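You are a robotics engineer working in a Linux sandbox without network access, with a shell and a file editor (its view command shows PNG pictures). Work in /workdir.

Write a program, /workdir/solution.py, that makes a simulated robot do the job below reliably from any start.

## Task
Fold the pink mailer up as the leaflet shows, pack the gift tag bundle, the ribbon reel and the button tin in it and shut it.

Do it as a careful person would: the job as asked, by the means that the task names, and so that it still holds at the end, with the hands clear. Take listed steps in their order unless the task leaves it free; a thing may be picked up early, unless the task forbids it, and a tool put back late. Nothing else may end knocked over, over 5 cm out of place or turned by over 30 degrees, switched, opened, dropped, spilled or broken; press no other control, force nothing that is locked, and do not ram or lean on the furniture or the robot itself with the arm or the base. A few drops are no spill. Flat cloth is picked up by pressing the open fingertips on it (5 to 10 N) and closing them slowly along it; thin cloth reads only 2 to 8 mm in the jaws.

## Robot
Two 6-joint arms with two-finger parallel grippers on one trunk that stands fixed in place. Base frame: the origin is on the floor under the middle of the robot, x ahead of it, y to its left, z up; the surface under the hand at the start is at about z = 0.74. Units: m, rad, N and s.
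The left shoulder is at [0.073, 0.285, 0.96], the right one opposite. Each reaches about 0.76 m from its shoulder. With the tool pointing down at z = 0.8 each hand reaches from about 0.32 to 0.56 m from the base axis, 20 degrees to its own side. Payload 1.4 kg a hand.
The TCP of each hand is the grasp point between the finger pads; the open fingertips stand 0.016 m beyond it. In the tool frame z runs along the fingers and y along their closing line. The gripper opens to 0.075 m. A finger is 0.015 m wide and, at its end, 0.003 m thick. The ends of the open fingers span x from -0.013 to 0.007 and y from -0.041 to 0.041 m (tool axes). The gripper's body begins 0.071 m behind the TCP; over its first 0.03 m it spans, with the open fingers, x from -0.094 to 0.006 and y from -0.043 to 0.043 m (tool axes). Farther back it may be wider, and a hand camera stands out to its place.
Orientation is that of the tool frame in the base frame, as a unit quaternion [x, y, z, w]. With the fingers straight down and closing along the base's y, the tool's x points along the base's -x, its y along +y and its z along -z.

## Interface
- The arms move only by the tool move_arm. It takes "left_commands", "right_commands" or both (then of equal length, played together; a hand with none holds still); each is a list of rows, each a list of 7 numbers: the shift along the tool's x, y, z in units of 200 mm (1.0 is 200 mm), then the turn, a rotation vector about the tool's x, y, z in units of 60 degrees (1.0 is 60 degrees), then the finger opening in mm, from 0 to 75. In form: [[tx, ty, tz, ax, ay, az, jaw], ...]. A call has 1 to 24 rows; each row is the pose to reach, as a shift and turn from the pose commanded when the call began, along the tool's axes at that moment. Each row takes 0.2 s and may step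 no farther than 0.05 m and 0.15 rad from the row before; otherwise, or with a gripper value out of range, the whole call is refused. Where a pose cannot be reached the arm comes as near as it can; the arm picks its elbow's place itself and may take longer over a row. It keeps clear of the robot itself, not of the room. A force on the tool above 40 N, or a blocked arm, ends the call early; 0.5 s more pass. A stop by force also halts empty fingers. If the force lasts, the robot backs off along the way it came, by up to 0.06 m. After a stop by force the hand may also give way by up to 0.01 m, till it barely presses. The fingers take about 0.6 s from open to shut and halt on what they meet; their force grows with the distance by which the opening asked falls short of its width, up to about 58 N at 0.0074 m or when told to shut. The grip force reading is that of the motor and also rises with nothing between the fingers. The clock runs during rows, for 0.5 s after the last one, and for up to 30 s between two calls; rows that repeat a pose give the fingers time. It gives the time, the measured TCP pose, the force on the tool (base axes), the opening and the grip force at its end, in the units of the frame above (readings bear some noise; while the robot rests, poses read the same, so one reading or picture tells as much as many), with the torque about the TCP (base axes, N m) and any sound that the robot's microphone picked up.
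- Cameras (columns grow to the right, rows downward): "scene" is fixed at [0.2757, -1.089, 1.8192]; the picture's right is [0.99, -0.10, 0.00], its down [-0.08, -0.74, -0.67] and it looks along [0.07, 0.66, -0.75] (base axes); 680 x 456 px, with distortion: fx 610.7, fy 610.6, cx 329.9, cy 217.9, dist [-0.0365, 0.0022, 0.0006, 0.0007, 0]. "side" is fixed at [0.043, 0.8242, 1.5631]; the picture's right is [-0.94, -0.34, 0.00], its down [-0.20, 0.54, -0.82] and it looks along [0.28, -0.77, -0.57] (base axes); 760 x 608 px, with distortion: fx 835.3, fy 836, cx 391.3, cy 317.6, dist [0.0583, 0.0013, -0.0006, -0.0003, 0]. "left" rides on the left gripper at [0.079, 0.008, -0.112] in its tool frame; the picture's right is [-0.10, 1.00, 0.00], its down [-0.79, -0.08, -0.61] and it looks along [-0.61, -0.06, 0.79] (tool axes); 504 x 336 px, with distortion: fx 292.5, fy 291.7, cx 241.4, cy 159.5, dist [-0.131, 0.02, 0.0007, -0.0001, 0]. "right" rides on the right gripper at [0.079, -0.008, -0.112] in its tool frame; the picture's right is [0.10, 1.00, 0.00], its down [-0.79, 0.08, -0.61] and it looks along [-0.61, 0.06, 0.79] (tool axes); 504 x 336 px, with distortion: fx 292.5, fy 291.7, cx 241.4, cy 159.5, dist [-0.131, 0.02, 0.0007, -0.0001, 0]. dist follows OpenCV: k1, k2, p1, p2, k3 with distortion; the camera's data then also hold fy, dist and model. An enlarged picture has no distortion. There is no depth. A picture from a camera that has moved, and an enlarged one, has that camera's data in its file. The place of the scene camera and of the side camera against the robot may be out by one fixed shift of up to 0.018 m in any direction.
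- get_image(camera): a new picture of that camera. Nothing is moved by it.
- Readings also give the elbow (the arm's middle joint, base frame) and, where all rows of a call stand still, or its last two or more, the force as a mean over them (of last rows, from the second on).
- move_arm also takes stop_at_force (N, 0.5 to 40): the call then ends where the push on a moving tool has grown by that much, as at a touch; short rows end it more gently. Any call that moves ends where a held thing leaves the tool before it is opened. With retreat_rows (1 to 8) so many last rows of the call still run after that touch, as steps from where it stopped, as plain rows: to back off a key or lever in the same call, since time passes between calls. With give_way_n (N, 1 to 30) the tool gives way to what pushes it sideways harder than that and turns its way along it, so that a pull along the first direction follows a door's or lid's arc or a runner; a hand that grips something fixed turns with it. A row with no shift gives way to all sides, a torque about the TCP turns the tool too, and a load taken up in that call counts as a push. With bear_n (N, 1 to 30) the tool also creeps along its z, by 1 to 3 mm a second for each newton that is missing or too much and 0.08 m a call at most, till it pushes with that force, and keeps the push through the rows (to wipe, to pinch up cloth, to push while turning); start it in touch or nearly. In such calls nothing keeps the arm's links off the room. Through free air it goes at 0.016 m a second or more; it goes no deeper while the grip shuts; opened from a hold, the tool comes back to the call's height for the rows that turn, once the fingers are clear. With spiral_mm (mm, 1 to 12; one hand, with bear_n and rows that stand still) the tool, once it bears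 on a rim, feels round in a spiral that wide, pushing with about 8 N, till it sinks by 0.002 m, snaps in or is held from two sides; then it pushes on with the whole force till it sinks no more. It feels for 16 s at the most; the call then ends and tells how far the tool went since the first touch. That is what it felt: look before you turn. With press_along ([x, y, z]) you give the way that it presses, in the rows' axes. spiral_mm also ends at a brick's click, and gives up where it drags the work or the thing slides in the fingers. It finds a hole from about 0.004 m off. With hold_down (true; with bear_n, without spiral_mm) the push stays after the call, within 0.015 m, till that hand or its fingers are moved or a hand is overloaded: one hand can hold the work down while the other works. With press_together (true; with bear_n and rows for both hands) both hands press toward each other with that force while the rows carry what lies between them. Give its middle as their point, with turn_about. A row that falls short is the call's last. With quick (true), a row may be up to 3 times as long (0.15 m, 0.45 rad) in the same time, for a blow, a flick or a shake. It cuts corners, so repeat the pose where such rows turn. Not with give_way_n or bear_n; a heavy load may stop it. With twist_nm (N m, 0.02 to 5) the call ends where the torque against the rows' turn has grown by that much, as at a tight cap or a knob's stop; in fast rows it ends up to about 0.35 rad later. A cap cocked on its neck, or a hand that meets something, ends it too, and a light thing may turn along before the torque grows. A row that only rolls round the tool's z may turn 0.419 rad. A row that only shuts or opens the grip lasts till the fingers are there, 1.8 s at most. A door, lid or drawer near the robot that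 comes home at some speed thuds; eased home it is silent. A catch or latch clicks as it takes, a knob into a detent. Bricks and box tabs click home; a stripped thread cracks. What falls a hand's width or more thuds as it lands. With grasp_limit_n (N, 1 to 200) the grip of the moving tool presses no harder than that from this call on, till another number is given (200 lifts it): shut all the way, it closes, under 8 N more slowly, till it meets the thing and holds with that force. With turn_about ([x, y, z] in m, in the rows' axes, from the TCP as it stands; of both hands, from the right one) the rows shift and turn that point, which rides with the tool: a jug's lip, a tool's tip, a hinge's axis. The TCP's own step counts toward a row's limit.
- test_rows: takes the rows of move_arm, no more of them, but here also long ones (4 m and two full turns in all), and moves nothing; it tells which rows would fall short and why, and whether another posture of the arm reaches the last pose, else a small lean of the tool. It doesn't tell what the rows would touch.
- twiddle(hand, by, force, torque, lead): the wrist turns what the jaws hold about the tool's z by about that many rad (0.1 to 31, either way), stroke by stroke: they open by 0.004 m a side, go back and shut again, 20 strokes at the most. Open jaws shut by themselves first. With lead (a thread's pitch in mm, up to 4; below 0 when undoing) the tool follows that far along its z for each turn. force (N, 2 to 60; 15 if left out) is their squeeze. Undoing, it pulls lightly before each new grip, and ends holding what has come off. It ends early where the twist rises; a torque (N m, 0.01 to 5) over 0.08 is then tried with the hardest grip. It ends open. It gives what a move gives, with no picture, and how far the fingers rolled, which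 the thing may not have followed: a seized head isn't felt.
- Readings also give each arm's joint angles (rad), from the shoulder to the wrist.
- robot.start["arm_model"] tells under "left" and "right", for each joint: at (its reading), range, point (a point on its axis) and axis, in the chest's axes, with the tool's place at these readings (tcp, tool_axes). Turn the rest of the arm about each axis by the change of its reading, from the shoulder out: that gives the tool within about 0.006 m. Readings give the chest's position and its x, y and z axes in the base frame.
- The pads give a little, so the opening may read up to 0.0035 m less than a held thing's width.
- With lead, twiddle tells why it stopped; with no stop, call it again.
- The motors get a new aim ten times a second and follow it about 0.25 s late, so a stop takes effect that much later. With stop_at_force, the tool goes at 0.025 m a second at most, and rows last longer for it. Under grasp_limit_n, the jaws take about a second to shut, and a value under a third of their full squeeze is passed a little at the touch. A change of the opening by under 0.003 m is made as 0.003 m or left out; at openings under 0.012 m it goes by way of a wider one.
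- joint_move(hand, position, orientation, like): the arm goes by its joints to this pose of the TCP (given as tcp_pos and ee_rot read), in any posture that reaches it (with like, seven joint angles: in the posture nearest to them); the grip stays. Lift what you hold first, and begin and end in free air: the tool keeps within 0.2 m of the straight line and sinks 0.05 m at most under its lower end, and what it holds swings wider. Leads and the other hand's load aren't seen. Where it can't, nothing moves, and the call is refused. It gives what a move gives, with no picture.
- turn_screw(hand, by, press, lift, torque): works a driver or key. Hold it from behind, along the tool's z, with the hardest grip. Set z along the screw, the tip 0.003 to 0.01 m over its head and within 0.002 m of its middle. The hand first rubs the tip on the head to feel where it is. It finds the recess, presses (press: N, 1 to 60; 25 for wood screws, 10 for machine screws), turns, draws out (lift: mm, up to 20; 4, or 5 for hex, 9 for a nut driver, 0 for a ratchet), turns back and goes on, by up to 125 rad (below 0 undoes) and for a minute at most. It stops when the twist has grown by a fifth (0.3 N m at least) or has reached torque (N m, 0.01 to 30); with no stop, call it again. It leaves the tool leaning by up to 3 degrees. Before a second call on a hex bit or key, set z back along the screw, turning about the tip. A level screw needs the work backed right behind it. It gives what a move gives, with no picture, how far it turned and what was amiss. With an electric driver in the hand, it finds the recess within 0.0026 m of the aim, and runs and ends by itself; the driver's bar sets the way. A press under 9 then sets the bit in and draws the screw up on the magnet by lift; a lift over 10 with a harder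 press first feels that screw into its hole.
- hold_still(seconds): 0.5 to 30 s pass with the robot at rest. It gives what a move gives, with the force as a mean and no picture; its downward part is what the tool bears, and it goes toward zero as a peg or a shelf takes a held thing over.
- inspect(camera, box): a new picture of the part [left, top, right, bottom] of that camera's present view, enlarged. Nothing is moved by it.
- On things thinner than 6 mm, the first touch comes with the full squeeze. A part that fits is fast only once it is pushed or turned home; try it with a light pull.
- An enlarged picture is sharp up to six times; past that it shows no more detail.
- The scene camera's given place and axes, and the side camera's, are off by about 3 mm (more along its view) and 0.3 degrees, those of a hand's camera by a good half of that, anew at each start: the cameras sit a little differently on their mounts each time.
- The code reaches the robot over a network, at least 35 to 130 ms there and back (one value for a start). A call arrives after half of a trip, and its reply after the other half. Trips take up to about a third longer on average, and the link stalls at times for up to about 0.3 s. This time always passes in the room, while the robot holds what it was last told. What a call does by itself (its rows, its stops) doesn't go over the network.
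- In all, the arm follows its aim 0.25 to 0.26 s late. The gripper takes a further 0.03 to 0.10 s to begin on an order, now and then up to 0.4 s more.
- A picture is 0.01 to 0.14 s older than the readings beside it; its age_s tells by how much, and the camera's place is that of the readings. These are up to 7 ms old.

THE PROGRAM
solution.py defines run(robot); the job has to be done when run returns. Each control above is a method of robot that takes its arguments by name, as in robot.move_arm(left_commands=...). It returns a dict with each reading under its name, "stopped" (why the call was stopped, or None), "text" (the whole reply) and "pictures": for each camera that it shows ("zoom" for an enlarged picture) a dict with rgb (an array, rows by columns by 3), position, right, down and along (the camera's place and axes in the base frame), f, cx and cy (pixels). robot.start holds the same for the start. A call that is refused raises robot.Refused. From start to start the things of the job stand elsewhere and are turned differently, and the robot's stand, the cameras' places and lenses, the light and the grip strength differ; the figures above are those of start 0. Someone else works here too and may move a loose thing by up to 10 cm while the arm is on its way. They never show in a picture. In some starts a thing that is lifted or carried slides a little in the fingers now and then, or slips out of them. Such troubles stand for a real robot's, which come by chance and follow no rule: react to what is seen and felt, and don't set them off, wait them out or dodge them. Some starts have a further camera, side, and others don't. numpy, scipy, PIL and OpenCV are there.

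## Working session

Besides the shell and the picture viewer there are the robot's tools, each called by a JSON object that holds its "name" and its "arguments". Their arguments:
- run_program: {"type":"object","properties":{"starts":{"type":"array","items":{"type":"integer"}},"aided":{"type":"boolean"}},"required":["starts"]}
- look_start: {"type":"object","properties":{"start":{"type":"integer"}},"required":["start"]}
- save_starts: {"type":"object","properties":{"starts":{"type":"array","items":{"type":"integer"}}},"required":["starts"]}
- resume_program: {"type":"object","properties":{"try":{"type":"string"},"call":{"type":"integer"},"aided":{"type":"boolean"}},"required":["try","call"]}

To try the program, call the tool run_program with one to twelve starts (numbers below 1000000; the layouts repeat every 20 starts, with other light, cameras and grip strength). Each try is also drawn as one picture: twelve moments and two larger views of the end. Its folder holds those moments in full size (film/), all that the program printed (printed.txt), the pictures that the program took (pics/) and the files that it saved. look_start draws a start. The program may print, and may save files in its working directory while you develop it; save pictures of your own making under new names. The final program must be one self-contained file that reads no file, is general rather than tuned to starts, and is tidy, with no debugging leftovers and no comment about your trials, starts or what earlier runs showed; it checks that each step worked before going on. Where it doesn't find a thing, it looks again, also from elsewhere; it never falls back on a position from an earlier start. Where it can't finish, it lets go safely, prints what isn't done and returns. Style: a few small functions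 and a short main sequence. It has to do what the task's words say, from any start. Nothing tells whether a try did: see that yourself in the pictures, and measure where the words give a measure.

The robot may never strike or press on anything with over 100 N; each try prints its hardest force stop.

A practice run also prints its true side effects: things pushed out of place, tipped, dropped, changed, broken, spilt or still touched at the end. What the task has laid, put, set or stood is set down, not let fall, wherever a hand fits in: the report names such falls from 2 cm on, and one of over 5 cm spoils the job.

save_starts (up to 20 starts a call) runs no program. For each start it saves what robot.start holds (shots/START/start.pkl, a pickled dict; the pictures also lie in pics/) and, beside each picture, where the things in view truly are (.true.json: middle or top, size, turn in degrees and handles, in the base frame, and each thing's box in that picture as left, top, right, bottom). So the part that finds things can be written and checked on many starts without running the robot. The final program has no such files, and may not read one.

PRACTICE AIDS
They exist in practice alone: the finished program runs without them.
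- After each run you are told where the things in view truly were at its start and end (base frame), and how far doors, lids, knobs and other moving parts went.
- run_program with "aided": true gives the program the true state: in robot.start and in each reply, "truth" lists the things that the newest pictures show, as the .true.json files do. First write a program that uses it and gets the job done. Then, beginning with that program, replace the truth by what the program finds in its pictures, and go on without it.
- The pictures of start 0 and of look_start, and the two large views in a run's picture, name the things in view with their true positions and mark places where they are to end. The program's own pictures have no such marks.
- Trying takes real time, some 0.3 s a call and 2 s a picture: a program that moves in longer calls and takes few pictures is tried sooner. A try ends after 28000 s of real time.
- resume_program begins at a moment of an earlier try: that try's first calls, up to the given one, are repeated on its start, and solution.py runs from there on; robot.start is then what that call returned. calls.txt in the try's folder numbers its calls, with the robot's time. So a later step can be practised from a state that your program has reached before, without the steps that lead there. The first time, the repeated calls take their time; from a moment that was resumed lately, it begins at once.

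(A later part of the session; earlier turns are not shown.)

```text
truly, parts that move: pink mailer left front ear turns from 90 (shut) to 0 (open) degrees: -0 at the start, -0 to -0 on the way, 0 at the end; pink mailer left outer wall turns from 90 (shut) to 0 (open) degrees: -0 at the start, -0.1 to 0.4 on the way, -0.1 at the end; pink mailer left wall top turns from 90 (shut) to 0 (open) degrees: -0 at the start, -0 to 0.4 on the way, 0.3 at the end; pink mailer left inner wall turns from 90 (shut) to 0 (open) degrees: -0 at the start, -0 to 0.1 on the way, 0.1 at the end; pink mailer front wall turns from 90 (shut) to 0 (open) degrees: 0 at the start, 0 to 15.1 on the way, 15 at the end; pink mailer left back ear turns from 90 (shut) to 0 (open) degrees: 0 at the start, 0 to 0.5 on the way, 0.5 at the end; pink mailer back wall turns from 90 (shut) to 0 (open) degrees: -0 at the start, -0.1 to -0 on the way, -0 at the end; pink mailer left lid wing turns from 90 (shut) to 0 (open) degrees: 0 at the start, 0 to 0.2 on the way, 0.2 at the end
FAILED the back crease does not give @ fold_walls

start 64: the program ran to its end; ended at 776 s after 614 calls; force stops 0; side effects: none; picture: runs/075_start64/film.png
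truly, at the start (base frame, m): pink mailer middle [0.348, -0.109, 0.741], turned -94.0 degrees; gift tag bundle middle [0.567, 0.125, 0.748], turned 178.0 degrees; pink mailer inside top [0.352, -0.11, 0.743], turned -94.0 degrees; ribbon reel middle [0.42, -0.372, 0.748], turned -167.0 degrees; button tin middle [0.452, -0.49, 0.748], turned 101.0 degrees; cage door middle [0.383, -0.793, 0.8], turned -90.0 degrees; cage side middle [0.443, -0.793, 0.8], turned -90.0 degrees; cage side middle [0.503, -0.793, 0.8], turned -90.0 degrees; slotted stand middle [0.473, -0.793, 0.749], turned -90.0 degrees; pink mailer left inner wall middle [0.362, 0.069, 0.741], turned to -0.0 degrees (shut 90.0, open 0.0); pink mailer left wall top middle [0.36, 0.04, 0.741], turned to -0.0 degrees (shut 90.0, open 0.0); pink mailer right inner wall middle [0.335, -0.288, 0.741], turned to 0.0 degrees (shut 90.0, open 0.0); cage side middle [0.563, -0.793, 0.8], turned -90.0 degrees; pink mailer left front ear middle [0.28, 0.008, 0.741], turned to -0.0 degrees (shut 90.0, open 0.0); pink mailer left outer wall middle [0.357, 0.01, 0.741], turned to -0.0 degrees (shut 90.0, open 0.0); pink mailer right wall top middle [0.337, -0.259, 0.741], turned to -0.0 degrees (shut 90.0, open 0.0)
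truly, at the end (base frame, m): pink mailer middle [0.361, -0.011, 0.741], turned -89.0 degrees; gift tag bundle middle [0.356, -0.01, 0.751], turned 179.0 degrees; pink mailer inside top [0.365, -0.011, 0.743], turned -89.0 degrees; ribbon reel middle [0.356, 0.035, 0.751], turned -75.0 degrees; button tin middle [0.359, -0.063, 0.751], turned -168.0 degrees; pink mailer right lid wing middle [0.383, -0.091, 0.839], turned to 94.3 degrees (shut 90.0, open 0.0); pink mailer left lid wing middle [0.38, 0.071, 0.839], turned to 91.4 degrees (shut 90.0, open 0.0); pink mailer right wall top middle [0.363, -0.101, 0.794], turned to 93.1 degrees (shut 90.0, open 0.0); pink mailer right outer wall middle [0.363, -0.104, 0.768], turned to 89.5 degrees (shut 90.0, open 0.0); pink mailer left wall top middle [0.359, 0.079, 0.794], turned to 93.1 degrees (shut 90.0, open 0.0); pink mailer right inner wall middle [0.363, -0.097, 0.768], turned to 86.1 degrees (shut 90.0, open 0.0); pink mailer right front ear middle [0.334, -0.101, 0.767], turned to 89.4 degrees (shut 90.0, open 0.0); pink mailer left outer wall middle [0.359, 0.083, 0.768], turned to 89.5 degrees (shut 90.0, open 0.0); pink mailer left inner wall middle [0.359, 0.076, 0.768], turned to 86.1 degrees (shut 90.0, open 0.0); pink mailer left front ear middle [0.33, 0.079, 0.767], turned to 89.4 degrees (shut 90.0, open 0.0); pink mailer tuck flap middle [0.365, -0.011, 0.888], turned to 82.5 degrees (shut 90.0, open 0.0)
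truly, parts that move: pink mailer left inner wall turns from 90 (shut) to 0 (open) degrees: -0 at the start, -1.1 to 108.5 on the way, 86.1 at the end; pink mailer left wall top turns from 90 (shut) to 0 (open) degrees: -0 at the start, -1.3 to 99.2 on the way, 93.1 at the end; pink mailer right inner wall turns from 90 (shut) to 0 (open) degrees: 0 at the start, -0.1 to 109.7 on the way, 86.1 at the end; pink mailer left front ear turns from 90 (shut) to 0 (open) degrees: -0 at the start, -51.4 to 159.3 on the way, 89.4 at the end; pink mailer left outer wall turns from 90 (shut) to 0 (open) degrees: -0 at the start, -0 to 90.5 on the way, 89.5 at the end; pink mailer right wall top turns from 90 (shut) to 0 (open) degrees: -0 at the start, -0 to 94.9 on the way, 93.1 at the end; pink mailer right outer wall turns from 90 (shut) to 0 (open) degrees: -0 at the start, -0.2 to 90.6 on the way, 89.5 at the end; pink mailer right front ear turns from 90 (shut) to 0 (open) degrees: -0 at the start, -51.4 to 160.6 on the way, 89.4 at the end
done

start 67: the program ran to its end; ended at 154 s after 157 calls; force stops 0; side effects: none; picture: runs/075_start67/film.png
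truly, at the start (base frame, m): pink mailer middle [0.439, -0.23, 0.741], turned -99.0 degrees; gift tag bundle middle [0.649, 0.014, 0.748], turned -175.0 degrees; pink mailer inside top [0.443, -0.23, 0.743], turned -99.0 degrees; ribbon reel middle [0.337, -0.422, 0.748], turned 146.0 degrees; button tin middle [0.465, -0.52, 0.748], turned 70.0 degrees; pink mailer left front ear middle [0.381, -0.107, 0.741], turned to -0.0 degrees (shut 90.0, open 0.0); pink mailer right front ear middle [0.346, -0.329, 0.741], turned to -0.0 degrees (shut 90.0, open 0.0); pink mailer front wall middle [0.362, -0.217, 0.741], turned to 0.0 degrees (shut 90.0, open 0.0); pink mailer left inner wall middle [0.467, -0.053, 0.741], turned to 0.0 degrees (shut 90.0, open 0.0); pink mailer left wall top middle [0.462, -0.081, 0.741], turned to 0.0 degrees (shut 90.0, open 0.0); pink mailer left outer wall middle [0.458, -0.111, 0.741], turned to -0.0 degrees (shut 90.0, open 0.0); pink mailer right outer wall middle [0.42, -0.348, 0.741], turned to -0.0 degrees (shut 90.0, open 0.0); pink mailer right wall top middle [0.416, -0.378, 0.741], turned to -0.0 degrees (shut 90.0, open 0.0); pink mailer right inner wall middle [0.411, -0.406, 0.741], turned to -0.0 degrees (shut 90.0, open 0.0); pink mailer right back ear middle [0.497, -0.352, 0.741], turned to 0.0 degrees (shut 90.0, open 0.0); pink mailer left back ear middle [0.532, -0.131, 0.741], turned to 0.0 degrees (shut 90.0, open 0.0)
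truly, at the end (base frame, m): pink mailer middle [0.439, -0.23, 0.741], turned -99.0 degrees; gift tag bundle middle [0.649, 0.014, 0.748], turned -175.0 degrees; pink mailer inside top [0.443, -0.23, 0.743], turned -99.0 degrees; ribbon reel middle [0.337, -0.422, 0.748], turned 146.0 degrees; button tin middle [0.465, -0.52, 0.748], turned 70.0 degrees; pink mailer front wall middle [0.362, -0.217, 0.741], turned to 0.0 degrees (shut 90.0, open 0.0); pink mailer left front ear middle [0.381, -0.107, 0.741], turned to -0.0 degrees (shut 90.0, open 0.0); pink mailer left outer wall middle [0.458, -0.111, 0.741], turned to -0.0 degrees (shut 90.0, open 0.0); pink mailer right front ear middle [0.346, -0.329, 0.741], turned to -0.0 degrees (shut 90.0, open 0.0); pink mailer left wall top middle [0.462, -0.081, 0.741], turned to 0.0 degrees (shut 90.0, open 0.0); pink mailer left inner wall middle [0.467, -0.053, 0.741], turned to 0.0 degrees (shut 90.0, open 0.0); pink mailer right outer wall middle [0.42, -0.348, 0.741], turned to -0.0 degrees (shut 90.0, open 0.0); pink mailer back wall middle [0.516, -0.242, 0.741], turned to -0.0 degrees (shut 90.0, open 0.0); pink mailer left back ear middle [0.532, -0.131, 0.741], turned to 0.0 degrees (shut 90.0, open 0.0); pink mailer right wall top middle [0.416, -0.378, 0.741], turned to -0.0 degrees (shut 90.0, open 0.0); pink mailer right inner wall middle [0.411, -0.406, 0.741], turned to -0.0 degrees (shut 90.0, open 0.0)
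truly, parts that move: pink mailer left front ear turns from 90 (shut) to 0 (open) degrees: -0 at the start, -0 to -0 on the way, -0 at the end; pink mailer right front ear turns from 90 (shut) to 0 (open) degrees: -0 at the start, -0 to -0 on the way, -0 at the end; pink mailer front wall turns from 90 (shut) to 0 (open) degrees: 0 at the start, 0 to 0 on the way, 0 at the end; pink mailer left inner wall turns from 90 (shut) to 0 (open) degrees: 0 at the start, 0 to 0 on the way, 0 at the end; pink mailer left wall top turns from 90 (shut) to 0 (open) degrees: 0 at the start, 0 to 0 on the way, 0 at the end; pink mailer left outer wall turns from 90 (shut) to 0 (open) degrees: -0 at the start, -0 to -0 on the way, -0 at the end; pink mailer right outer wall turns from 90 (shut) to 0 (open) degrees: -0 at the start, -0 to -0 on the way, -0 at the end; pink mailer right wall top turns from 90 (shut) to 0 (open) degrees: -0 at the start, -0 to -0 on the way, -0 at the end
FAILED there is no room to fold @ lay_out/make_room

start 68: the program ran to its end; ended at 755 s after 577 calls; force stops 0; side effects: none; picture: runs/075_start68/film.png
truly, at the start (base frame, m): pink mailer middle [0.397, -0.025, 0.741], turned -80.0 degrees; gift tag bundle middle [0.633, 0.28, 0.748], turned -7.0 degrees; pink mailer inside top [0.401, -0.024, 0.743], turned -80.0 degrees; ribbon reel middle [0.592, -0.249, 0.748], turned -82.0 degrees; button tin middle [0.41, -0.328, 0.748], turned -14.0 degrees; pink mailer left front ear middle [0.302, 0.072, 0.741], turned to -0.0 degrees (shut 90.0, open 0.0); pink mailer left outer wall middle [0.376, 0.093, 0.741], turned to -0.0 degrees (shut 90.0, open 0.0); pink mailer left wall top middle [0.37, 0.122, 0.741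], turned to -0.0 degrees (shut 90.0, open 0.0); pink mailer left inner wall middle [0.365, 0.151, 0.741], turned to 0.0 degrees (shut 90.0, open 0.0); pink mailer front wall middle [0.32, -0.039, 0.741], turned to 0.0 degrees (shut 90.0, open 0.0); pink mailer left back ear middle [0.452, 0.099, 0.741], turned to 0.0 degrees (shut 90.0, open 0.0); pink mailer back wall middle [0.474, -0.011, 0.741], turned to -0.0 degrees (shut 90.0, open 0.0); pink mailer left lid wing middle [0.532, 0.102, 0.741], turned to 0.0 degrees (shut 90.0, open 0.0); cage door middle [0.433, -0.643, 0.8], turned -90.0 degrees; pink mailer right front ear middle [0.341, -0.149, 0.741], turned to -0.0 degrees (shut 90.0, open 0.0); pink mailer lid middle [0.549, 0.002, 0.741], turned to -0.0 degrees (shut 90.0, open 0.0)
truly, at the end (base frame, m): pink mailer middle [0.38, -0.018, 0.741], turned -90.0 degrees; gift tag bundle middle [0.375, -0.018, 0.751], turned 0.0 degrees; pink mailer inside top [0.384, -0.018, 0.743], turned -90.0 degrees; ribbon reel middle [0.375, 0.029, 0.751], turned 8.0 degrees; button tin middle [0.375, -0.065, 0.751], turned 76.0 degrees; pink mailer right lid wing middle [0.4, -0.098, 0.839], turned to 95.6 degrees (shut 90.0, open 0.0); pink mailer right wall top middle [0.38, -0.108, 0.795], turned to 80.9 degrees (shut 90.0, open 0.0); pink mailer left lid wing middle [0.4, 0.064, 0.839], turned to 89.1 degrees (shut 90.0, open 0.0); pink mailer right outer wall middle [0.38, -0.111, 0.768], turned to 89.5 degrees (shut 90.0, open 0.0); pink mailer right inner wall middle [0.38, -0.104, 0.77], turned to 98.2 degrees (shut 90.0, open 0.0); pink mailer right front ear middle [0.351, -0.108, 0.767], turned to 89.4 degrees (shut 90.0, open 0.0); pink mailer left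 wall top middle [0.38, 0.072, 0.795], turned to 81.3 degrees (shut 90.0, open 0.0); pink mailer left outer wall middle [0.38, 0.076, 0.768], turned to 89.5 degrees (shut 90.0, open 0.0); pink mailer left inner wall middle [0.38, 0.069, 0.77], turned to 97.8 degrees (shut 90.0, open 0.0); pink mailer left front ear middle [0.351, 0.072, 0.767], turned to 89.4 degrees (shut 90.0, open 0.0); pink mailer tuck flap middle [0.383, -0.018, 0.888], turned to 82.9 degrees (shut 90.0, open 0.0)
truly, parts that move: pink mailer left front ear turns from 90 (shut) to 0 (open) degrees: -0 at the start, -51.4 to 164.3 on the way, 89.4 at the end; pink mailer left outer wall turns from 90 (shut) to 0 (open) degrees: -0 at the start, -0.1 to 90.5 on the way, 89.5 at the end; pink mailer left wall top turns from 90 (shut) to 0 (open) degrees: -0 at the start, -0.5 to 99.3 on the way, 81.3 at the end; pink mailer left inner wall turns from 90 (shut) to 0 (open) degrees: 0 at the start, -0.3 to 108.7 on the way, 97.8 at the end; pink mailer front wall turns from 90 (shut) to 0 (open) degrees: 0 at the start, 0 to 154.3 on the way, 90 at the end; pink mailer left back ear turns from 90 (shut) to 0 (open) degrees: 0 at the start, -34.3 to 145.6 on the way, 89.4 at the end; pink mailer back wall turns from 90 (shut) to 0 (open) degrees: -0 at the start, -0.1 to 149.4 on the way, 90.9 at the end; pink mailer left lid wing turns from 90 (shut) to 0 (open) degrees: 0 at the start, -18.8 to 156.9 on the way, 89.1 at the end
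done

start 70: the program ran to its end; ended at 833 s after 806 calls; force stops 0; side effects: none; picture: runs/075_start70/film.png
truly, at the start (base frame, m): pink mailer middle [0.298, -0.041, 0.741], turned -98.0 degrees; gift tag bundle middle [0.481, 0.214, 0.748], turned -106.0 degrees; pink mailer inside top [0.302, -0.042, 0.743], turned -98.0 degrees; ribbon reel middle [0.518, -0.23, 0.748], turned 39.0 degrees; button tin middle [0.461, -0.326, 0.748], turned 74.0 degrees; pink mailer left wall top middle [0.318, 0.107, 0.741], turned to -0.0 degrees (shut 90.0, open 0.0); pink mailer left outer wall middle [0.314, 0.078, 0.741], turned to -0.0 degrees (shut 90.0, open 0.0); pink mailer left inner wall middle [0.322, 0.136, 0.741], turned to -0.0 degrees (shut 90.0, open 0.0); pink mailer left back ear middle [0.389, 0.06, 0.741], turned to 0.0 degrees (shut 90.0, open 0.0); pink mailer left front ear middle [0.237, 0.08, 0.741], turned to -0.0 degrees (shut 90.0, open 0.0); pink mailer left lid wing middle [0.466, 0.038, 0.741], turned to 0.0 degrees (shut 90.0, open 0.0); pink mailer back wall middle [0.376, -0.052, 0.741], turned to -0.0 degrees (shut 90.0, open 0.0); pink mailer front wall middle [0.221, -0.031, 0.741], turned to 0.0 degrees (shut 90.0, open 0.0); cage door middle [0.333, -0.643, 0.8], turned -90.0 degrees; pink mailer lid middle [0.451, -0.062, 0.741], turned to -0.0 degrees (shut 90.0, open 0.0); cage side middle [0.393, -0.643, 0.8], turned -90.0 degrees
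truly, at the end (base frame, m): pink mailer middle [0.463, 0.006, 0.741], turned -86.0 degrees; gift tag bundle middle [0.465, 0.008, 0.751], turned -174.0 degrees; ribbon reel middle [0.453, 0.053, 0.751], turned 136.0 degrees; pink mailer left wall top middle [0.457, 0.096, 0.795], turned to 80.4 degrees (shut 90.0, open 0.0); pink mailer right wall top middle [0.469, -0.084, 0.794], turned to 93.9 degrees (shut 90.0, open 0.0); pink mailer left front ear middle [0.427, 0.094, 0.767], turned to 89.4 degrees (shut 90.0, open 0.0); pink mailer left outer wall middle [0.457, 0.1, 0.768], turned to 89.5 degrees (shut 90.0, open 0.0); pink mailer left lid wing middle [0.457, 0.084, 0.783], turned to 103.5 degrees (shut 90.0, open 0.0); pink mailer left inner wall middle [0.457, 0.093, 0.77], turned to 98.7 degrees (shut 90.0, open 0.0); pink mailer right outer wall middle [0.47, -0.087, 0.768], turned to 89.5 degrees (shut 90.0, open 0.0); pink mailer right lid wing middle [0.468, -0.073, 0.783], turned to 97.2 degrees (shut 90.0, open 0.0); pink mailer left back ear middle [0.486, 0.098, 0.767], turned to 89.4 degrees (shut 90.0, open 0.0); pink mailer lid middle [0.466, 0.007, 0.802], turned to 82.7 degrees (shut 90.0, open 0.0); pink mailer tuck flap middle [0.416, 0.003, 0.786], turned to 95.0 degrees (shut 90.0, open 0.0); pink mailer front wall middle [0.411, 0.003, 0.768], turned to 89.2 degrees (shut 90.0, open 0.0); pink mailer back wall middle [0.515, 0.01, 0.768], turned to 89.1 degrees (shut 90.0, open 0.0)
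truly, parts that move: pink mailer left wall top turns from 90 (shut) to 0 (open) degrees: -0 at the start, -1 to 98.7 on the way, 80.4 at the end; pink mailer left outer wall turns from 90 (shut) to 0 (open) degrees: -0 at the start, -0 to 90.5 on the way, 89.5 at the end; pink mailer left inner wall turns from 90 (shut) to 0 (open) degrees: -0 at the start, -0.8 to 109.1 on the way, 98.7 at the end; pink mailer left back ear turns from 90 (shut) to 0 (open) degrees: 0 at the start, -38.8 to 154.6 on the way, 89.4 at the end; pink mailer left front ear turns from 90 (shut) to 0 (open) degrees: -0 at the start, -45.8 to 160.8 on the way, 89.4 at the end; pink mailer left lid wing turns from 90 (shut) to 0 (open) degrees: 0 at the start, -24.8 to 172 on the way, 103.5 at the end; pink mailer back wall turns from 90 (shut) to 0 (open) degrees: -0 at the start, -0.1 to 150 on the way, 89.1 at the end; pink mailer front wall turns from 90 (shut) to 0 (open) degrees: 0 at the start, 0 to 152.8 on the way, 89.2 at the end
done

start 71: the program ran to its end; ended at 763 s after 635 calls; force stops 0; side effects: mailer lid is still touched; mailer flap is still touched; picture: runs/075_start71/film.png
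truly, at the start (base frame, m): pink mailer middle [0.339, -0.037, 0.741], turned -82.0 degrees; gift tag bundle middle [0.522, 0.272, 0.748], turned -171.0 degrees; pink mailer inside top [0.343, -0.037, 0.743], turned -82.0 degrees; ribbon reel middle [0.521, -0.421, 0.748], turned 140.0 degrees; button tin middle [0.308, -0.31, 0.748], turned 10.0 degrees; pink mailer left outer wall middle [0.322, 0.082, 0.741], turned to -0.0 degrees (shut 90.0, open 0.0); pink mailer left wall top middle [0.317, 0.111, 0.741], turned to -0.0 degrees (shut 90.0, open 0.0); pink mailer left inner wall middle [0.313, 0.14, 0.741], turned to 0.0 degrees (shut 90.0, open 0.0); pink mailer left back ear middle [0.399, 0.085, 0.741], turned to 0.0 degrees (shut 90.0, open 0.0); pink mailer left front ear middle [0.247, 0.063, 0.741], turned to -0.0 degrees (shut 90.0, open 0.0); pink mailer back wall middle [0.416, -0.026, 0.741], turned to -0.0 degrees (shut 90.0, open 0.0); pink mailer front wall middle [0.262, -0.048, 0.741], turned to 0.0 degrees (shut 90.0, open 0.0); pink mailer left lid wing middle [0.478, 0.085, 0.741], turned to 0.0 degrees (shut 90.0, open 0.0); pink mailer lid middle [0.491, -0.015, 0.741], turned to -0.0 degrees (shut 90.0, open 0.0); pink mailer right inner wall middle [0.364, -0.214, 0.741], turned to 0.0 degrees (shut 90.0, open 0.0); pink mailer right wall top middle [0.36, -0.186, 0.741], turned to -0.0 degrees (shut 90.0, open 0.0)
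truly, at the end (base frame, m): pink mailer middle [0.414, 0.001, 0.741], turned -87.0 degrees; gift tag bundle middle [0.412, 0.002, 0.751], turned -177.0 degrees; pink mailer inside top [0.418, 0.002, 0.743], turned -87.0 degrees; ribbon reel middle [0.405, 0.048, 0.751], turned -127.0 degrees; button tin middle [0.412, -0.044, 0.751], turned 58.0 degrees; pink mailer lid middle [0.432, 0.002, 0.833], turned to 38.2 degrees (shut 90.0, open 0.0); pink mailer tuck flap middle [0.392, 0.0, 0.85], turned to 119.4 degrees (shut 90.0, open 0.0); pink mailer right lid wing middle [0.421, -0.079, 0.821], turned to 94.0 degrees (shut 90.0, open 0.0); pink mailer right wall top middle [0.418, -0.089, 0.795], turned to 79.6 degrees (shut 90.0, open 0.0); pink mailer right inner wall middle [0.418, -0.085, 0.77], turned to 99.5 degrees (shut 90.0, open 0.0); pink mailer back wall middle [0.465, 0.004, 0.768], turned to 91.4 degrees (shut 90.0, open 0.0); pink mailer front wall middle [0.363, -0.001, 0.768], turned to 89.8 degrees (shut 90.0, open 0.0); pink mailer right outer wall middle [0.418, -0.092, 0.768], turned to 89.6 degrees (shut 90.0, open 0.0); pink mailer left lid wing middle [0.414, 0.083, 0.821], turned to 92.4 degrees (shut 90.0, open 0.0); pink mailer left wall top middle [0.41, 0.091, 0.794], turned to 90.5 degrees (shut 90.0, open 0.0); pink mailer left outer wall middle [0.41, 0.095, 0.768], turned to 89.5 degrees (shut 90.0, open 0.0)
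truly, parts that move: pink mailer left outer wall turns from 90 (shut) to 0 (open) degrees: -0 at the start, -0 to 90.5 on the way, 89.5 at the end; pink mailer left wall top turns from 90 (shut) to 0 (open) degrees: -0 at the start, -0.8 to 99.1 on the way, 90.5 at the end; pink mailer left inner wall turns from 90 (shut) to 0 (open) degrees: 0 at the start, -0.6 to 109.7 on the way, 88.7 at the end; pink mailer left back ear turns from 90 (shut) to 0 (open) degrees: 0 at the start, -36.7 to 154.8 on the way, 89.4 at the end; pink mailer left front ear turns from 90 (shut) to 0 (open) degrees: -0 at the start, -50 to 164.6 on the way, 89.4 at the end; pink mailer back wall turns from 90 (shut) to 0 (open) degrees: -0 at the start, -0 to 149.8 on the way, 91.4 at the end; pink mailer front wall turns from 90 (shut) to 0 (open) degrees: 0 at the start, 0 to 153.9 on the way, 89.8 at the end; pink mailer left lid wing turns from 90 (shut) to 0 (open) degrees: 0 at the start, -22.8 to 163.6 on the way, 92.4 at the end
FAILED a move was cut short @ shut/lower_lid/move/play/play

start 72: the program ran to its end; ended at 716 s after 606 calls; force stops 0; side effects: none; picture: runs/075_start72/film.png
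truly, at the start (base frame, m): pink mailer middle [0.432, 0.024, 0.741], turned -67.0 degrees; gift tag bundle middle [0.373, 0.3, 0.748], turned -13.0 degrees; pink mailer inside top [0.435, 0.025, 0.743], turned -67.0 degrees; ribbon reel middle [0.617, -0.293, 0.748], turned -128.0 degrees; button tin middle [0.396, -0.285, 0.748], turned -16.0 degrees; pink mailer left wall top middle [0.372, 0.162, 0.741], turned to -0.0 degrees (shut 90.0, open 0.0); pink mailer left inner wall middle [0.361, 0.188, 0.741], turned to -0.0 degrees (shut 90.0, open 0.0); pink mailer left outer wall middle [0.384, 0.134, 0.741], turned to -0.0 degrees (shut 90.0, open 0.0); pink mailer left front ear middle [0.317, 0.097, 0.741], turned to -0.0 degrees (shut 90.0, open 0.0); pink mailer left back ear middle [0.458, 0.157, 0.741], turned to 0.0 degrees (shut 90.0, open 0.0); pink mailer right front ear middle [0.406, -0.11, 0.741], turned to -0.0 degrees (shut 90.0, open 0.0); pink mailer right inner wall middle [0.502, -0.14, 0.741], turned to 0.0 degrees (shut 90.0, open 0.0); pink mailer right wall top middle [0.491, -0.114, 0.741], turned to -0.0 degrees (shut 90.0, open 0.0); pink mailer right outer wall middle [0.479, -0.086, 0.741], turned to -0.0 degrees (shut 90.0, open 0.0); pink mailer left lid wing middle [0.534, 0.178, 0.741], turned to 0.0 degrees (shut 90.0, open 0.0); pink mailer front wall middle [0.36, -0.007, 0.741], turned to 0.0 degrees (shut 90.0, open 0.0)
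truly, at the end (base frame, m): pink mailer middle [0.387, -0.017, 0.741], turned -89.0 degrees; gift tag bundle middle [0.388, -0.021, 0.751], turned 0.0 degrees; pink mailer inside top [0.391, -0.017, 0.743], turned -89.0 degrees; ribbon reel middle [0.382, 0.03, 0.751], turned -36.0 degrees; button tin middle [0.388, -0.065, 0.751], turned 76.0 degrees; pink mailer right lid wing middle [0.409, -0.097, 0.839], turned to 96.1 degrees (shut 90.0, open 0.0); pink mailer right wall top middle [0.388, -0.108, 0.794], turned to 93.8 degrees (shut 90.0, open 0.0); pink mailer left lid wing middle [0.406, 0.065, 0.839], turned to 89.1 degrees (shut 90.0, open 0.0); pink mailer right outer wall middle [0.389, -0.111, 0.768], turned to 89.5 degrees (shut 90.0, open 0.0); pink mailer right inner wall middle [0.388, -0.104, 0.768], turned to 85.4 degrees (shut 90.0, open 0.0); pink mailer right front ear middle [0.359, -0.108, 0.767], turned to 89.4 degrees (shut 90.0, open 0.0); pink mailer left wall top middle [0.385, 0.073, 0.795], turned to 82.3 degrees (shut 90.0, open 0.0); pink mailer left back ear middle [0.414, 0.073, 0.767], turned to 89.4 degrees (shut 90.0, open 0.0); pink mailer left outer wall middle [0.385, 0.076, 0.768], turned to 89.5 degrees (shut 90.0, open 0.0); pink mailer left inner wall middle [0.385, 0.069, 0.77], turned to 96.9 degrees (shut 90.0, open 0.0); pink mailer left front ear middle [0.355, 0.072, 0.767], turned to 89.4 degrees (shut 90.0, open 0.0)
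truly, parts that move: pink mailer left wall top turns from 90 (shut) to 0 (open) degrees: -0 at the start, -0.7 to 99.3 on the way, 82.3 at the end; pink mailer left inner wall turns from 90 (shut) to 0 (open) degrees: -0 at the start, -0.5 to 109.2 on the way, 96.9 at the end; pink mailer left outer wall turns from 90 (shut) to 0 (open) degrees: -0 at the start, -0 to 90.5 on the way, 89.5 at the end; pink mailer left front ear turns from 90 (shut) to 0 (open) degrees: -0 at the start, -50.7 to 161.1 on the way, 89.4 at the end; pink mailer left back ear turns from 90 (shut) to 0 (open) degrees: 0 at the start, -40.7 to 145.9 on the way, 89.4 at the end; pink mailer right front ear turns from 90 (shut) to 0 (open) degrees: -0 at the start, -50.7 to 160 on the way, 89.4 at the end; pink mailer right inner wall turns from 90 (shut) to 0 (open) degrees: 0 at the start, -0.8 to 106.8 on the way, 85.4 at the end; pink mailer right wall top turns from 90 (shut) to 0 (open) degrees: -0 at the start, -1 to 96.3 on the way, 93.8 at the end
done

start 74: the program ran to its end; ended at 532 s after 369 calls; force stops 1, the hardest at 40 N; side effects: mailer front is still touched; picture: runs/075_start74/film.png
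truly, at the start (base frame, m): pink mailer middle [0.426, -0.118, 0.741], turned -80.0 degrees; gift tag bundle middle [0.508, 0.2, 0.748], turned -51.0 degrees; pink mailer inside top [0.43, -0.117, 0.743], turned -80.0 degrees; ribbon reel middle [0.472, -0.445, 0.748], turned 38.0 degrees; button tin middle [0.36, -0.365, 0.748], turned -28.0 degrees; pink mailer left front ear middle [0.332, -0.02, 0.741], turned to -0.0 degrees (shut 90.0, open 0.0); pink mailer left wall top middle [0.401, 0.03, 0.741], turned to -0.0 degrees (shut 90.0, open 0.0); pink mailer left outer wall middle [0.406, 0.001, 0.741], turned to -0.0 degrees (shut 90.0, open 0.0); pink mailer left inner wall middle [0.396, 0.059, 0.741], turned to -0.0 degrees (shut 90.0, open 0.0); pink mailer front wall middle [0.349, -0.131, 0.741], turned to 0.0 degrees (shut 90.0, open 0.0); pink mailer right front ear middle [0.369, -0.241, 0.741], turned to -0.0 degrees (shut 90.0, open 0.0); pink mailer right inner wall middle [0.455, -0.294, 0.741], turned to 0.0 degrees (shut 90.0, open 0.0); pink mailer right wall top middle [0.451, -0.265, 0.741], turned to -0.0 degrees (shut 90.0, open 0.0); pink mailer right outer wall middle [0.446, -0.236, 0.741], turned to -0.0 degrees (shut 90.0, open 0.0); pink mailer left back ear middle [0.483, 0.006, 0.741], turned to 0.0 degrees (shut 90.0, open 0.0); pink mailer right back ear middle [0.52, -0.216, 0.741], turned to 0.0 degrees (shut 90.0, open 0.0)
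truly, at the end (base frame, m): pink mailer middle [0.424, -0.001, 0.742], turned -90.0 degrees; gift tag bundle middle [0.476, 0.325, 0.748], turned -51.0 degrees; ribbon reel middle [0.472, -0.445, 0.748], turned 38.0 degrees; button tin middle [0.36, -0.365, 0.748], turned -28.0 degrees; pink mailer left front ear middle [0.394, 0.087, 0.767], turned to 94.9 degrees (shut 90.0, open 0.0); pink mailer front wall middle [0.372, -0.001, 0.768], turned to 89.5 degrees (shut 90.0, open 0.0); pink mailer left outer wall middle [0.423, 0.119, 0.742], turned to 0.4 degrees (shut 90.0, open 0.0); pink mailer left back ear middle [0.454, 0.095, 0.767], turned to 74.4 degrees (shut 90.0, open 0.0); pink mailer left wall top middle [0.423, 0.149, 0.742], turned to 0.3 degrees (shut 90.0, open 0.0); pink mailer back wall middle [0.476, 0.0, 0.768], turned to 88.8 degrees (shut 90.0, open 0.0); pink mailer right wall top middle [0.425, -0.127, 0.787], turned to 27.9 degrees (shut 90.0, open 0.0); pink mailer lid middle [0.478, 0.0, 0.845], turned to -1.0 degrees (shut 90.0, open 0.0); pink mailer left lid wing middle [0.483, 0.1, 0.845], turned to -16.0 degrees (shut 90.0, open 0.0); pink mailer left inner wall middle [0.423, 0.178, 0.742], turned to 0.0 degrees (shut 90.0, open 0.0); pink mailer right inner wall middle [0.424, -0.103, 0.798], turned to 81.8 degrees (shut 90.0, open 0.0); pink mailer right lid wing middle [0.479, -0.101, 0.845], turned to 0.9 degrees (shut 90.0, open 0.0)
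truly, parts that move: pink mailer left front ear turns from 90 (shut) to 0 (open) degrees: -0 at the start, -49.7 to 166.1 on the way, 94.9 at the end; pink mailer left wall top turns from 90 (shut) to 0 (open) degrees: -0 at the start, -0 to 0.5 on the way, 0.3 at the end; pink mailer left outer wall turns from 90 (shut) to 0 (open) degrees: -0 at the start, -0.1 to 2.4 on the way, 0.4 at the end; pink mailer left inner wall turns from 90 (shut) to 0 (open) degrees: -0 at the start, -0 to 0.1 on the way, 0 at the end; pink mailer front wall turns from 90 (shut) to 0 (open) degrees: 0 at the start, 0 to 152.1 on the way, 89.5 at the end; pink mailer right front ear turns from 90 (shut) to 0 (open) degrees: -0 at the start, -49.7 to 158.4 on the way, 89.1 at the end; pink mailer right inner wall turns from 90 (shut) to 0 (open) degrees: 0 at the start, 0 to 148.4 on the way, 81.8 at the end; pink mailer right wall top turns from 90 (shut) to 0 (open) degrees: -0 at the start, -15.9 to 68.4 on the way, 27.9 at the end
FAILED the right side wall does not lock @ fold_sides

start 78: the program ran to its end; ended at 176 s after 179 calls; force stops 0; side effects: mailer is still touched; picture: runs/075_start78/film.png
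truly, at the start (base frame, m): pink mailer middle [0.274, 0.033, 0.741], turned -74.0 degrees; gift tag bundle middle [0.354, 0.294, 0.748], turned 140.0 degrees; pink mailer inside top [0.278, 0.035, 0.743], turned -74.0 degrees; ribbon reel middle [0.241, -0.234, 0.748], turned 152.0 degrees; button tin middle [0.258, -0.353, 0.748], turned 28.0 degrees; pink mailer right inner wall middle [0.325, -0.138, 0.741], turned to 0.0 degrees (shut 90.0, open 0.0); pink mailer right wall top middle [0.316, -0.11, 0.741], turned to -0.0 degrees (shut 90.0, open 0.0); pink mailer left outer wall middle [0.241, 0.149, 0.741], turned to -0.0 degrees (shut 90.0, open 0.0); pink mailer right outer wall middle [0.308, -0.082, 0.741], turned to -0.0 degrees (shut 90.0, open 0.0); pink mailer right front ear middle [0.232, -0.096, 0.741], turned to -0.0 degrees (shut 90.0, open 0.0); pink mailer left wall top middle [0.232, 0.177, 0.741], turned to -0.0 degrees (shut 90.0, open 0.0); pink mailer left front ear middle [0.169, 0.12, 0.741], turned to -0.0 degrees (shut 90.0, open 0.0); pink mailer left back ear middle [0.316, 0.163, 0.741], turned to 0.0 degrees (shut 90.0, open 0.0); pink mailer front wall middle [0.2, 0.012, 0.741], turned to 0.0 degrees (shut 90.0, open 0.0); pink mailer back wall middle [0.349, 0.055, 0.741], turned to -0.0 degrees (shut 90.0, open 0.0); pink mailer left inner wall middle [0.224, 0.205, 0.741], turned to -0.0 degrees (shut 90.0, open 0.0)
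truly, at the end (base frame, m): pink mailer middle [0.267, 0.001, 0.742], turned -117.0 degrees; gift tag bundle middle [0.369, 0.325, 0.748], turned 139.0 degrees; pink mailer inside top [0.271, -0.001, 0.743], turned -117.0 degrees; ribbon reel middle [0.392, -0.328, 0.748], turned 155.0 degrees; button tin middle [0.258, -0.353, 0.748], turned 28.0 degrees; pink mailer front wall middle [0.198, 0.036, 0.742], turned to 0.2 degrees (shut 90.0, open 0.0); pink mailer left front ear middle [0.25, 0.135, 0.742], turned to 0.2 degrees (shut 90.0, open 0.0); pink mailer left outer wall middle [0.322, 0.107, 0.742], turned to 0.0 degrees (shut 90.0, open 0.0); pink mailer left wall top middle [0.336, 0.134, 0.742], turned to 0.7 degrees (shut 90.0, open 0.0); pink mailer left inner wall middle [0.349, 0.16, 0.742], turned to 0.0 degrees (shut 90.0, open 0.0); pink mailer right front ear middle [0.148, -0.064, 0.742], turned to 0.1 degrees (shut 90.0, open 0.0); pink mailer back wall middle [0.337, -0.035, 0.742], turned to -0.0 degrees (shut 90.0, open 0.0); pink mailer left back ear middle [0.387, 0.066, 0.742], turned to 0.2 degrees (shut 90.0, open 0.0); pink mailer right outer wall middle [0.213, -0.106, 0.742], turned to 0.0 degrees (shut 90.0, open 0.0); pink mailer right wall top middle [0.199, -0.133, 0.742], turned to 0.9 degrees (shut 90.0, open 0.0); pink mailer right back ear middle [0.284, -0.134, 0.742], turned to 0.1 degrees (shut 90.0, open 0.0)
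truly, parts that move: pink mailer right inner wall turns from 90 (shut) to 0 (open) degrees: 0 at the start, 0 to 0 on the way, 0 at the end; pink mailer right wall top turns from 90 (shut) to 0 (open) degrees: -0 at the start, -0 to 1 on the way, 0.9 at the end; pink mailer left outer wall turns from 90 (shut) to 0 (open) degrees: -0 at the start, -0.1 to -0 on the way, 0 at the end; pink mailer right outer wall turns from 90 (shut) to 0 (open) degrees: -0 at the start, -0.1 to -0 on the way, 0 at the end; pink mailer right front ear turns from 90 (shut) to 0 (open) degrees: -0 at the start, -0 to 0.1 on the way, 0.1 at the end; pink mailer left wall top turns from 90 (shut) to 0 (open) degrees: -0 at the start, -0 to 0.7 on the way, 0.7 at the end; pink mailer left front ear turns from 90 (shut) to 0 (open) degrees: -0 at the start, -0 to 0.2 on the way, 0.2 at the end; pink mailer left back ear turns from 90 (shut) to 0 (open) degrees: 0 at the start, 0 to 0.2 on the way, 0.2 at the end
FAILED a move was cut short @ fold_walls/back_off/move/play

start 79: the program ran to its end; ended at 303 s after 254 calls; force stops 1, the hardest at 63 N; side effects: mailer front is still touched; picture: runs/075_start79/film.png
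truly, at the start (base frame, m): pink mailer middle [0.366, 0.072, 0.741], turned -89.0 degrees; gift tag bundle middle [0.468, 0.291, 0.748], turned 164.0 degrees; pink mailer inside top [0.37, 0.072, 0.743], turned -89.0 degrees; ribbon reel middle [0.29, -0.251, 0.748], turned -34.0 degrees; button tin middle [0.565, -0.272, 0.748], turned -165.0 degrees; pink mailer left outer wall middle [0.364, 0.192, 0.741], turned to -0.0 degrees (shut 90.0, open 0.0); pink mailer right inner wall middle [0.369, -0.107, 0.741], turned to 0.0 degrees (shut 90.0, open 0.0); pink mailer right wall top middle [0.368, -0.078, 0.741], turned to -0.0 degrees (shut 90.0, open 0.0); pink mailer right front ear middle [0.291, -0.041, 0.741], turned to -0.0 degrees (shut 90.0, open 0.0); pink mailer left wall top middle [0.364, 0.222, 0.741], turned to -0.0 degrees (shut 90.0, open 0.0); pink mailer right outer wall middle [0.368, -0.048, 0.741], turned to -0.0 degrees (shut 90.0, open 0.0); pink mailer left front ear middle [0.288, 0.183, 0.741], turned to -0.0 degrees (shut 90.0, open 0.0); pink mailer left back ear middle [0.441, 0.185, 0.741], turned to 0.0 degrees (shut 90.0, open 0.0); pink mailer left inner wall middle [0.363, 0.251, 0.741], turned to -0.0 degrees (shut 90.0, open 0.0); pink mailer front wall middle [0.288, 0.071, 0.741], turned to 0.0 degrees (shut 90.0, open 0.0); pink mailer back wall middle [0.444, 0.073, 0.741], turned to -0.0 degrees (shut 90.0, open 0.0)
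truly, at the end (base frame, m): pink mailer middle [0.398, -0.019, 0.741], turned -73.0 degrees; gift tag bundle middle [0.471, 0.329, 0.748], turned 164.0 degrees; pink mailer inside top [0.402, -0.017, 0.743], turned -73.0 degrees; ribbon reel middle [0.294, -0.33, 0.748], turned -33.0 degrees; button tin middle [0.506, -0.333, 0.748], turned -166.0 degrees; pink mailer front wall middle [0.349, -0.034, 0.768], turned to 90.1 degrees (shut 90.0, open 0.0); pink mailer right front ear middle [0.372, -0.142, 0.767], turned to -28.4 degrees (shut 90.0, open 0.0); pink mailer right outer wall middle [0.434, -0.133, 0.742], turned to 0.7 degrees (shut 90.0, open 0.0); pink mailer right wall top middle [0.443, -0.162, 0.742], turned to 0.5 degrees (shut 90.0, open 0.0); pink mailer back wall middle [0.471, 0.004, 0.752], turned to 22.6 degrees (shut 90.0, open 0.0); pink mailer right inner wall middle [0.452, -0.189, 0.743], turned to -0.0 degrees (shut 90.0, open 0.0); pink mailer right back ear middle [0.503, -0.103, 0.751], turned to -1.0 degrees (shut 90.0, open 0.0); pink mailer left inner wall middle [0.344, 0.152, 0.742], turned to 0.2 degrees (shut 90.0, open 0.0); pink mailer left front ear middle [0.306, 0.067, 0.767], turned to -28.4 degrees (shut 90.0, open 0.0); pink mailer left wall top middle [0.353, 0.124, 0.742], turned to 0.4 degrees (shut 90.0, open 0.0); pink mailer left outer wall middle [0.362, 0.096, 0.742], turned to 0.0 degrees (shut 90.0, open 0.0)
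truly, parts that move: pink mailer left outer wall turns from 90 (shut) to 0 (open) degrees: -0 at the start, -0 to 0.3 on the way, 0 at the end; pink mailer right inner wall turns from 90 (shut) to 0 (open) degrees: 0 at the start, 0 to 0 on the way, -0 at the end; pink mailer right wall top turns from 90 (shut) to 0 (open) degrees: -0 at the start, -0 to 0.5 on the way, 0.5 at the end; pink mailer right front ear turns from 90 (shut) to 0 (open) degrees: -0 at the start, -52.3 to 0.8 on the way, -28.4 at the end; pink mailer left wall top turns from 90 (shut) to 0 (open) degrees: -0 at the start, -0 to 0.5 on the way, 0.4 at the end; pink mailer right outer wall turns from 90 (shut) to 0 (open) degrees: -0 at the start, -0 to 2.3 on the way, 0.7 at the end; pink mailer left front ear turns from 90 (shut) to 0 (open) degrees: -0 at the start, -52.3 to 0.7 on the way, -28.4 at the end; pink mailer left back ear turns from 90 (shut) to 0 (open) degrees: 0 at the start, 0 to 0.3 on the way, 0.3 at the end
FAILED the fingers do not get hold of the card @ fold_walls/fold_back/pinch
```

```bash
cd /workdir; for s in 64; do awk '/CK ck5/{f=1} f' runs/075_start$s/log.txt | cut -c1-150; done
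```

```text
 443 CK ck5_443 fold the wings t=637
 447 look hold/look (420.0 0.9 -39.3) err(-0.1 0.3 -0.0) front=89/? back=89/?
 450 pinched fold/hold R (-50 -38 29) e(2 4 3) F(1 2 2) w2.5
 458 look hold/look (440.4 0.4 0.5) err(0.6 -0.0 -0.2) back=90/90
 458 CK ck5_458 fold_wing t=647
 459 ~fold_wing:1223 L (60 137 144) e(1 -3 4) F(8 1 1) w25.5
 461 snap fold_wing lid=0 wL=-7 (-0.6 0.0 0.2)
 462 ~fold_wing:1223 L (57 103 117) e(2 -3 7) F(1 0 2) w25.5
 464 snap fold_wing lid=0 wL=-7 (-0.6 0.0 0.2)
 465 ~fold_wing:1223 L (55 105 117) e(0 -1 7) F(-6 -2 2) w2.0
 467 snap fold_wing lid=0 wL=-8 (-0.6 0.0 0.2)
 467 pinched fold_wing/start_wing L (55 105 117) e(0 -1 7) F(-6 -2 2) w2.0
 469 ~fold_wing:1223 L (32 76 121) e(3 0 11) F(-4 5 2) w2.0
 471 snap fold_wing lid=2 wL=104 (-0.6 -1.0 0.2)
 472 ~fold_wing:1223 L (37 95 120) e(5 0 10) F(-2 -1 2) w2.0
 474 snap fold_wing lid=1 wL=57 (-0.6 -1.0 0.2)
 475 ~fold_wing:1223 L (34 94 113) e(2 -1 2) F(0 -1 4) w22.1
 477 snap fold_wing lid=1 wL=56 (-0.6 -1.0 0.2)
 478 ~fold_wing:1223 L (-19 127 163) e(-0 -1 1) F(3 -3 -1) w22.1
 480 snap fold_wing lid=1 wL=56 (-0.6 -1.0 0.2)
 481 ~fold_wing:1226 L (39 110 104) e(2 -1 0) F(-8 1 0) w0.0
 483 snap fold_wing lid=nan wL=56 (-0.0 -0.4 0.1)
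 484 ~fold_wing:1229 L (51 53 114) e(10 -0 10) F(-6 4 3) w0.0
 486 snap fold_wing lid=-6 wL=162 (-0.0 -0.4 0.1)
 488 ~fold_wing:1231 L (4 128 104) e(1 -1 1) F(-7 -1 0) w0.0
 490 snap fold_wing lid=nan wL=92 (-0.0 -0.4 0.1)
 495 look fold_wing/look (439.7 0.2 0.5) err(-0.2 0.8 -0.2) lid=-1/-2 wL=91/92
 502 look hold/look (439.6 -0.5 0.4) err(-0.3 0.0 -0.2) front=90/? back=89/?
 505 pinched fold/hold L (-49 41 27) e(2 -1 1) F(-3 0 1) w2.5
 513 look hold/look (437.3 -1.2 -0.5) err(-0.6 -0.7 -0.2) back=89/89
 513 CK ck5_513 fold_wing t=694
 514 ~fold_wing:1223 R (53 -141 134) e(0 -0 -5) F(0 -1 2) w26.3
 516 snap fold_wing lid=-1 wR=1 (0.6 0.7 0.2)
 517 ~fold_wing:1223 R (54 -105 111) e(1 1 1) F(1 -1 4) w26.3
 519 snap fold_wing lid=nan wR=1 (0.6 0.7 0.2)
 520 ~fold_wing:1223 R (55 -105 112) e(3 1 1) F(3 0 0) w2.2
 522 snap fold_wing lid=nan wR=1 (0.6 0.7 0.2)
 522 pinched fold_wing/start_wing R (55 -105 112) e(3 1 1) F(3 0 0) w2.2
 523 ~fold_wing:1223 R (34 -76 113) e(4 -0 3) F(-3 -6 -1) w2.2
 525 snap fold_wing lid=-1 wR=104 (1.6 1.7 1.2)
 526 ~fold_wing:1223 R (37 -95 113) e(4 0 2) F(2 1 -2) w2.2
 528 snap fold_wing lid=-1 wR=58 (0.6 1.7 0.2)
 529 ~fold_wing:1223 R (32 -95 109) e(-1 -0 -2) F(3 3 -1) w22.1
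 531 snap fold_wing lid=-1 wR=54 (0.6 1.7 0.2)
 532 ~fold_wing:1223 R (-14 -126 168) e(3 2 4) F(4 3 1) w22.1
 534 snap fold_wing lid=-1 wR=54 (0.6 1.7 0.2)
 535 ~fold_wing:1226 R (42 -109 104) e(3 2 1) F(-9 -2 1) w0.0
 537 snap fold_wing lid=nan wR=54 (-0.6 1.0 -0.6)
 538 ~fold_wing:1229 R (51 -52 112) e(8 1 8) F(-5 -3 2) w0.0
 540 snap fold_wing lid=-6 wR=166 (0.4 -0.0 -0.6)
 542 ~fold_wing:1231 R (7 -129 106) e(1 0 2) F(-7 2 0) w0.0
 544 snap fold_wing lid=nan wR=94 (0.4 -0.0 -0.6)
 549 look fold_wing/look (438.4 -1.5 0.2) err(-0.5 -1.0 0.5) lid=1/-2 wR=93/94
 549 CK ck6_549 shut the lid t=724
 550 ~fold_flap:1267 R (10 -161 196) e(0 -1 -4) F(-2 2 -4) w60.5
 552 snap fold_flap lid=-2 flap=nan (0.5 1.0 -0.5)
 553 ~fold_flap:1267 R (60 -55 215) e(3 -0 -4) F(-1 -1 2) w26.3
 555 snap fold_flap lid=-2 flap=-0 (0.5 2.0 -0.5)
 556 ~fold_flap:1267 R (58 -39 175) e(1 1 -1) F(9 1 2) w26.3
 558 snap fold_flap lid=-1 flap=-0 (0.5 2.0 -0.5)
 559 ~fold_flap:1267 R (59 -39 176) e(3 1 -0) F(11 3 2) w2.2
 561 snap fold_flap lid=-2 flap=0 (0.5 2.0 -0.5)
 561 pinched fold_flap/start_flap R (59 -39 176) e(3 1 -0) F(11 3 2) w2.2
 563 ~fold_flap:1267 R (67 -41 155) e(0 -1 2) F(-2 1 5) w2.2
 565 snap fold_flap lid=-12 flap=92 (-0.5 1.0 0.5)
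 566 ~fold_flap:1267 R (42 -40 168) e(2 0 1) F(-2 2 0) w2.2
 568 snap fold_flap lid=-1 flap=54 (0.5 1.0 0.5)
 569 ~fold_flap:1267 R (39 -40 165) e(-1 -0 -3) F(1 -0 -5) w22.1
 571 snap fold_flap lid=-1 flap=50 (0.5 1.0 0.5)
 572 ~fold_flap:1267 R (-9 -87 208) e(1 3 2) F(4 3 -0) w22.1
 574 snap fold_flap lid=-1 flap=50 (0.5 1.0 0.5)
 575 ~fold_flap:1271 R (59 -24 188) e(4 1 0) F(-8 -2 -2) w35.0
 577 snap fold_flap lid=-1 flap=50 (0.0 1.1 0.2)
 578 ~fold_flap:1275 R (35 -27 133) e(-3 -2 1) F(-1 -0 6) w28.3
 580 snap fold_flap lid=4 flap=134 (0.0 1.1 -0.8)
 583 CK ck6_583 lower_lid t=755
 584 ~lower_lid:1287 R (-11 -31 94) e(1 -6 -2) F(1 -1 6) w30.2
 586 snap lower_lid lid=33 flap=145 (-20.5 -5.7 1.7)
 590 look lower_lid/look (417.4 -8.5 1.7) moved(-8.9 -4.7 1.7) err(-0.4 1.0 0.0) lid=35/33 flap=145/145
 591 ~lower_lid:1292 R (-14 -22 75) e(29 3 25) F(-1 -2 18) w58.5
 593 snap lower_lid lid=30 flap=94 (-21.5 1.8 -2.0)
 594 ~lower_lid:1293 R (-16 -27 69) e(27 -2 20) F(-1 -1 22) w58.5
 596 snap lower_lid lid=29 flap=99 (-21.5 1.8 -2.0)
 597 ~lower_lid:1294 R (-40 -27 141) e(3 -2 1) F(-1 -0 -4) w58.0
 599 snap lower_lid lid=15 flap=82 (-46.6 -0.3 -3.0)
 612 look shut/look (372.3 -14.3 0.9) moved(-45.2 -4.5 -0.9) err(-0.5 -0.1 0.2) lid=88/? flap=90/82
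 612 CK ck7_612 end t=771
 614 done t=771 real=1785 wR=94 wL=91 tR=93 oR=90 tL=93 iR=86 feR=89 oL=90 iL=86 feL=89 flap=82 base=0
```

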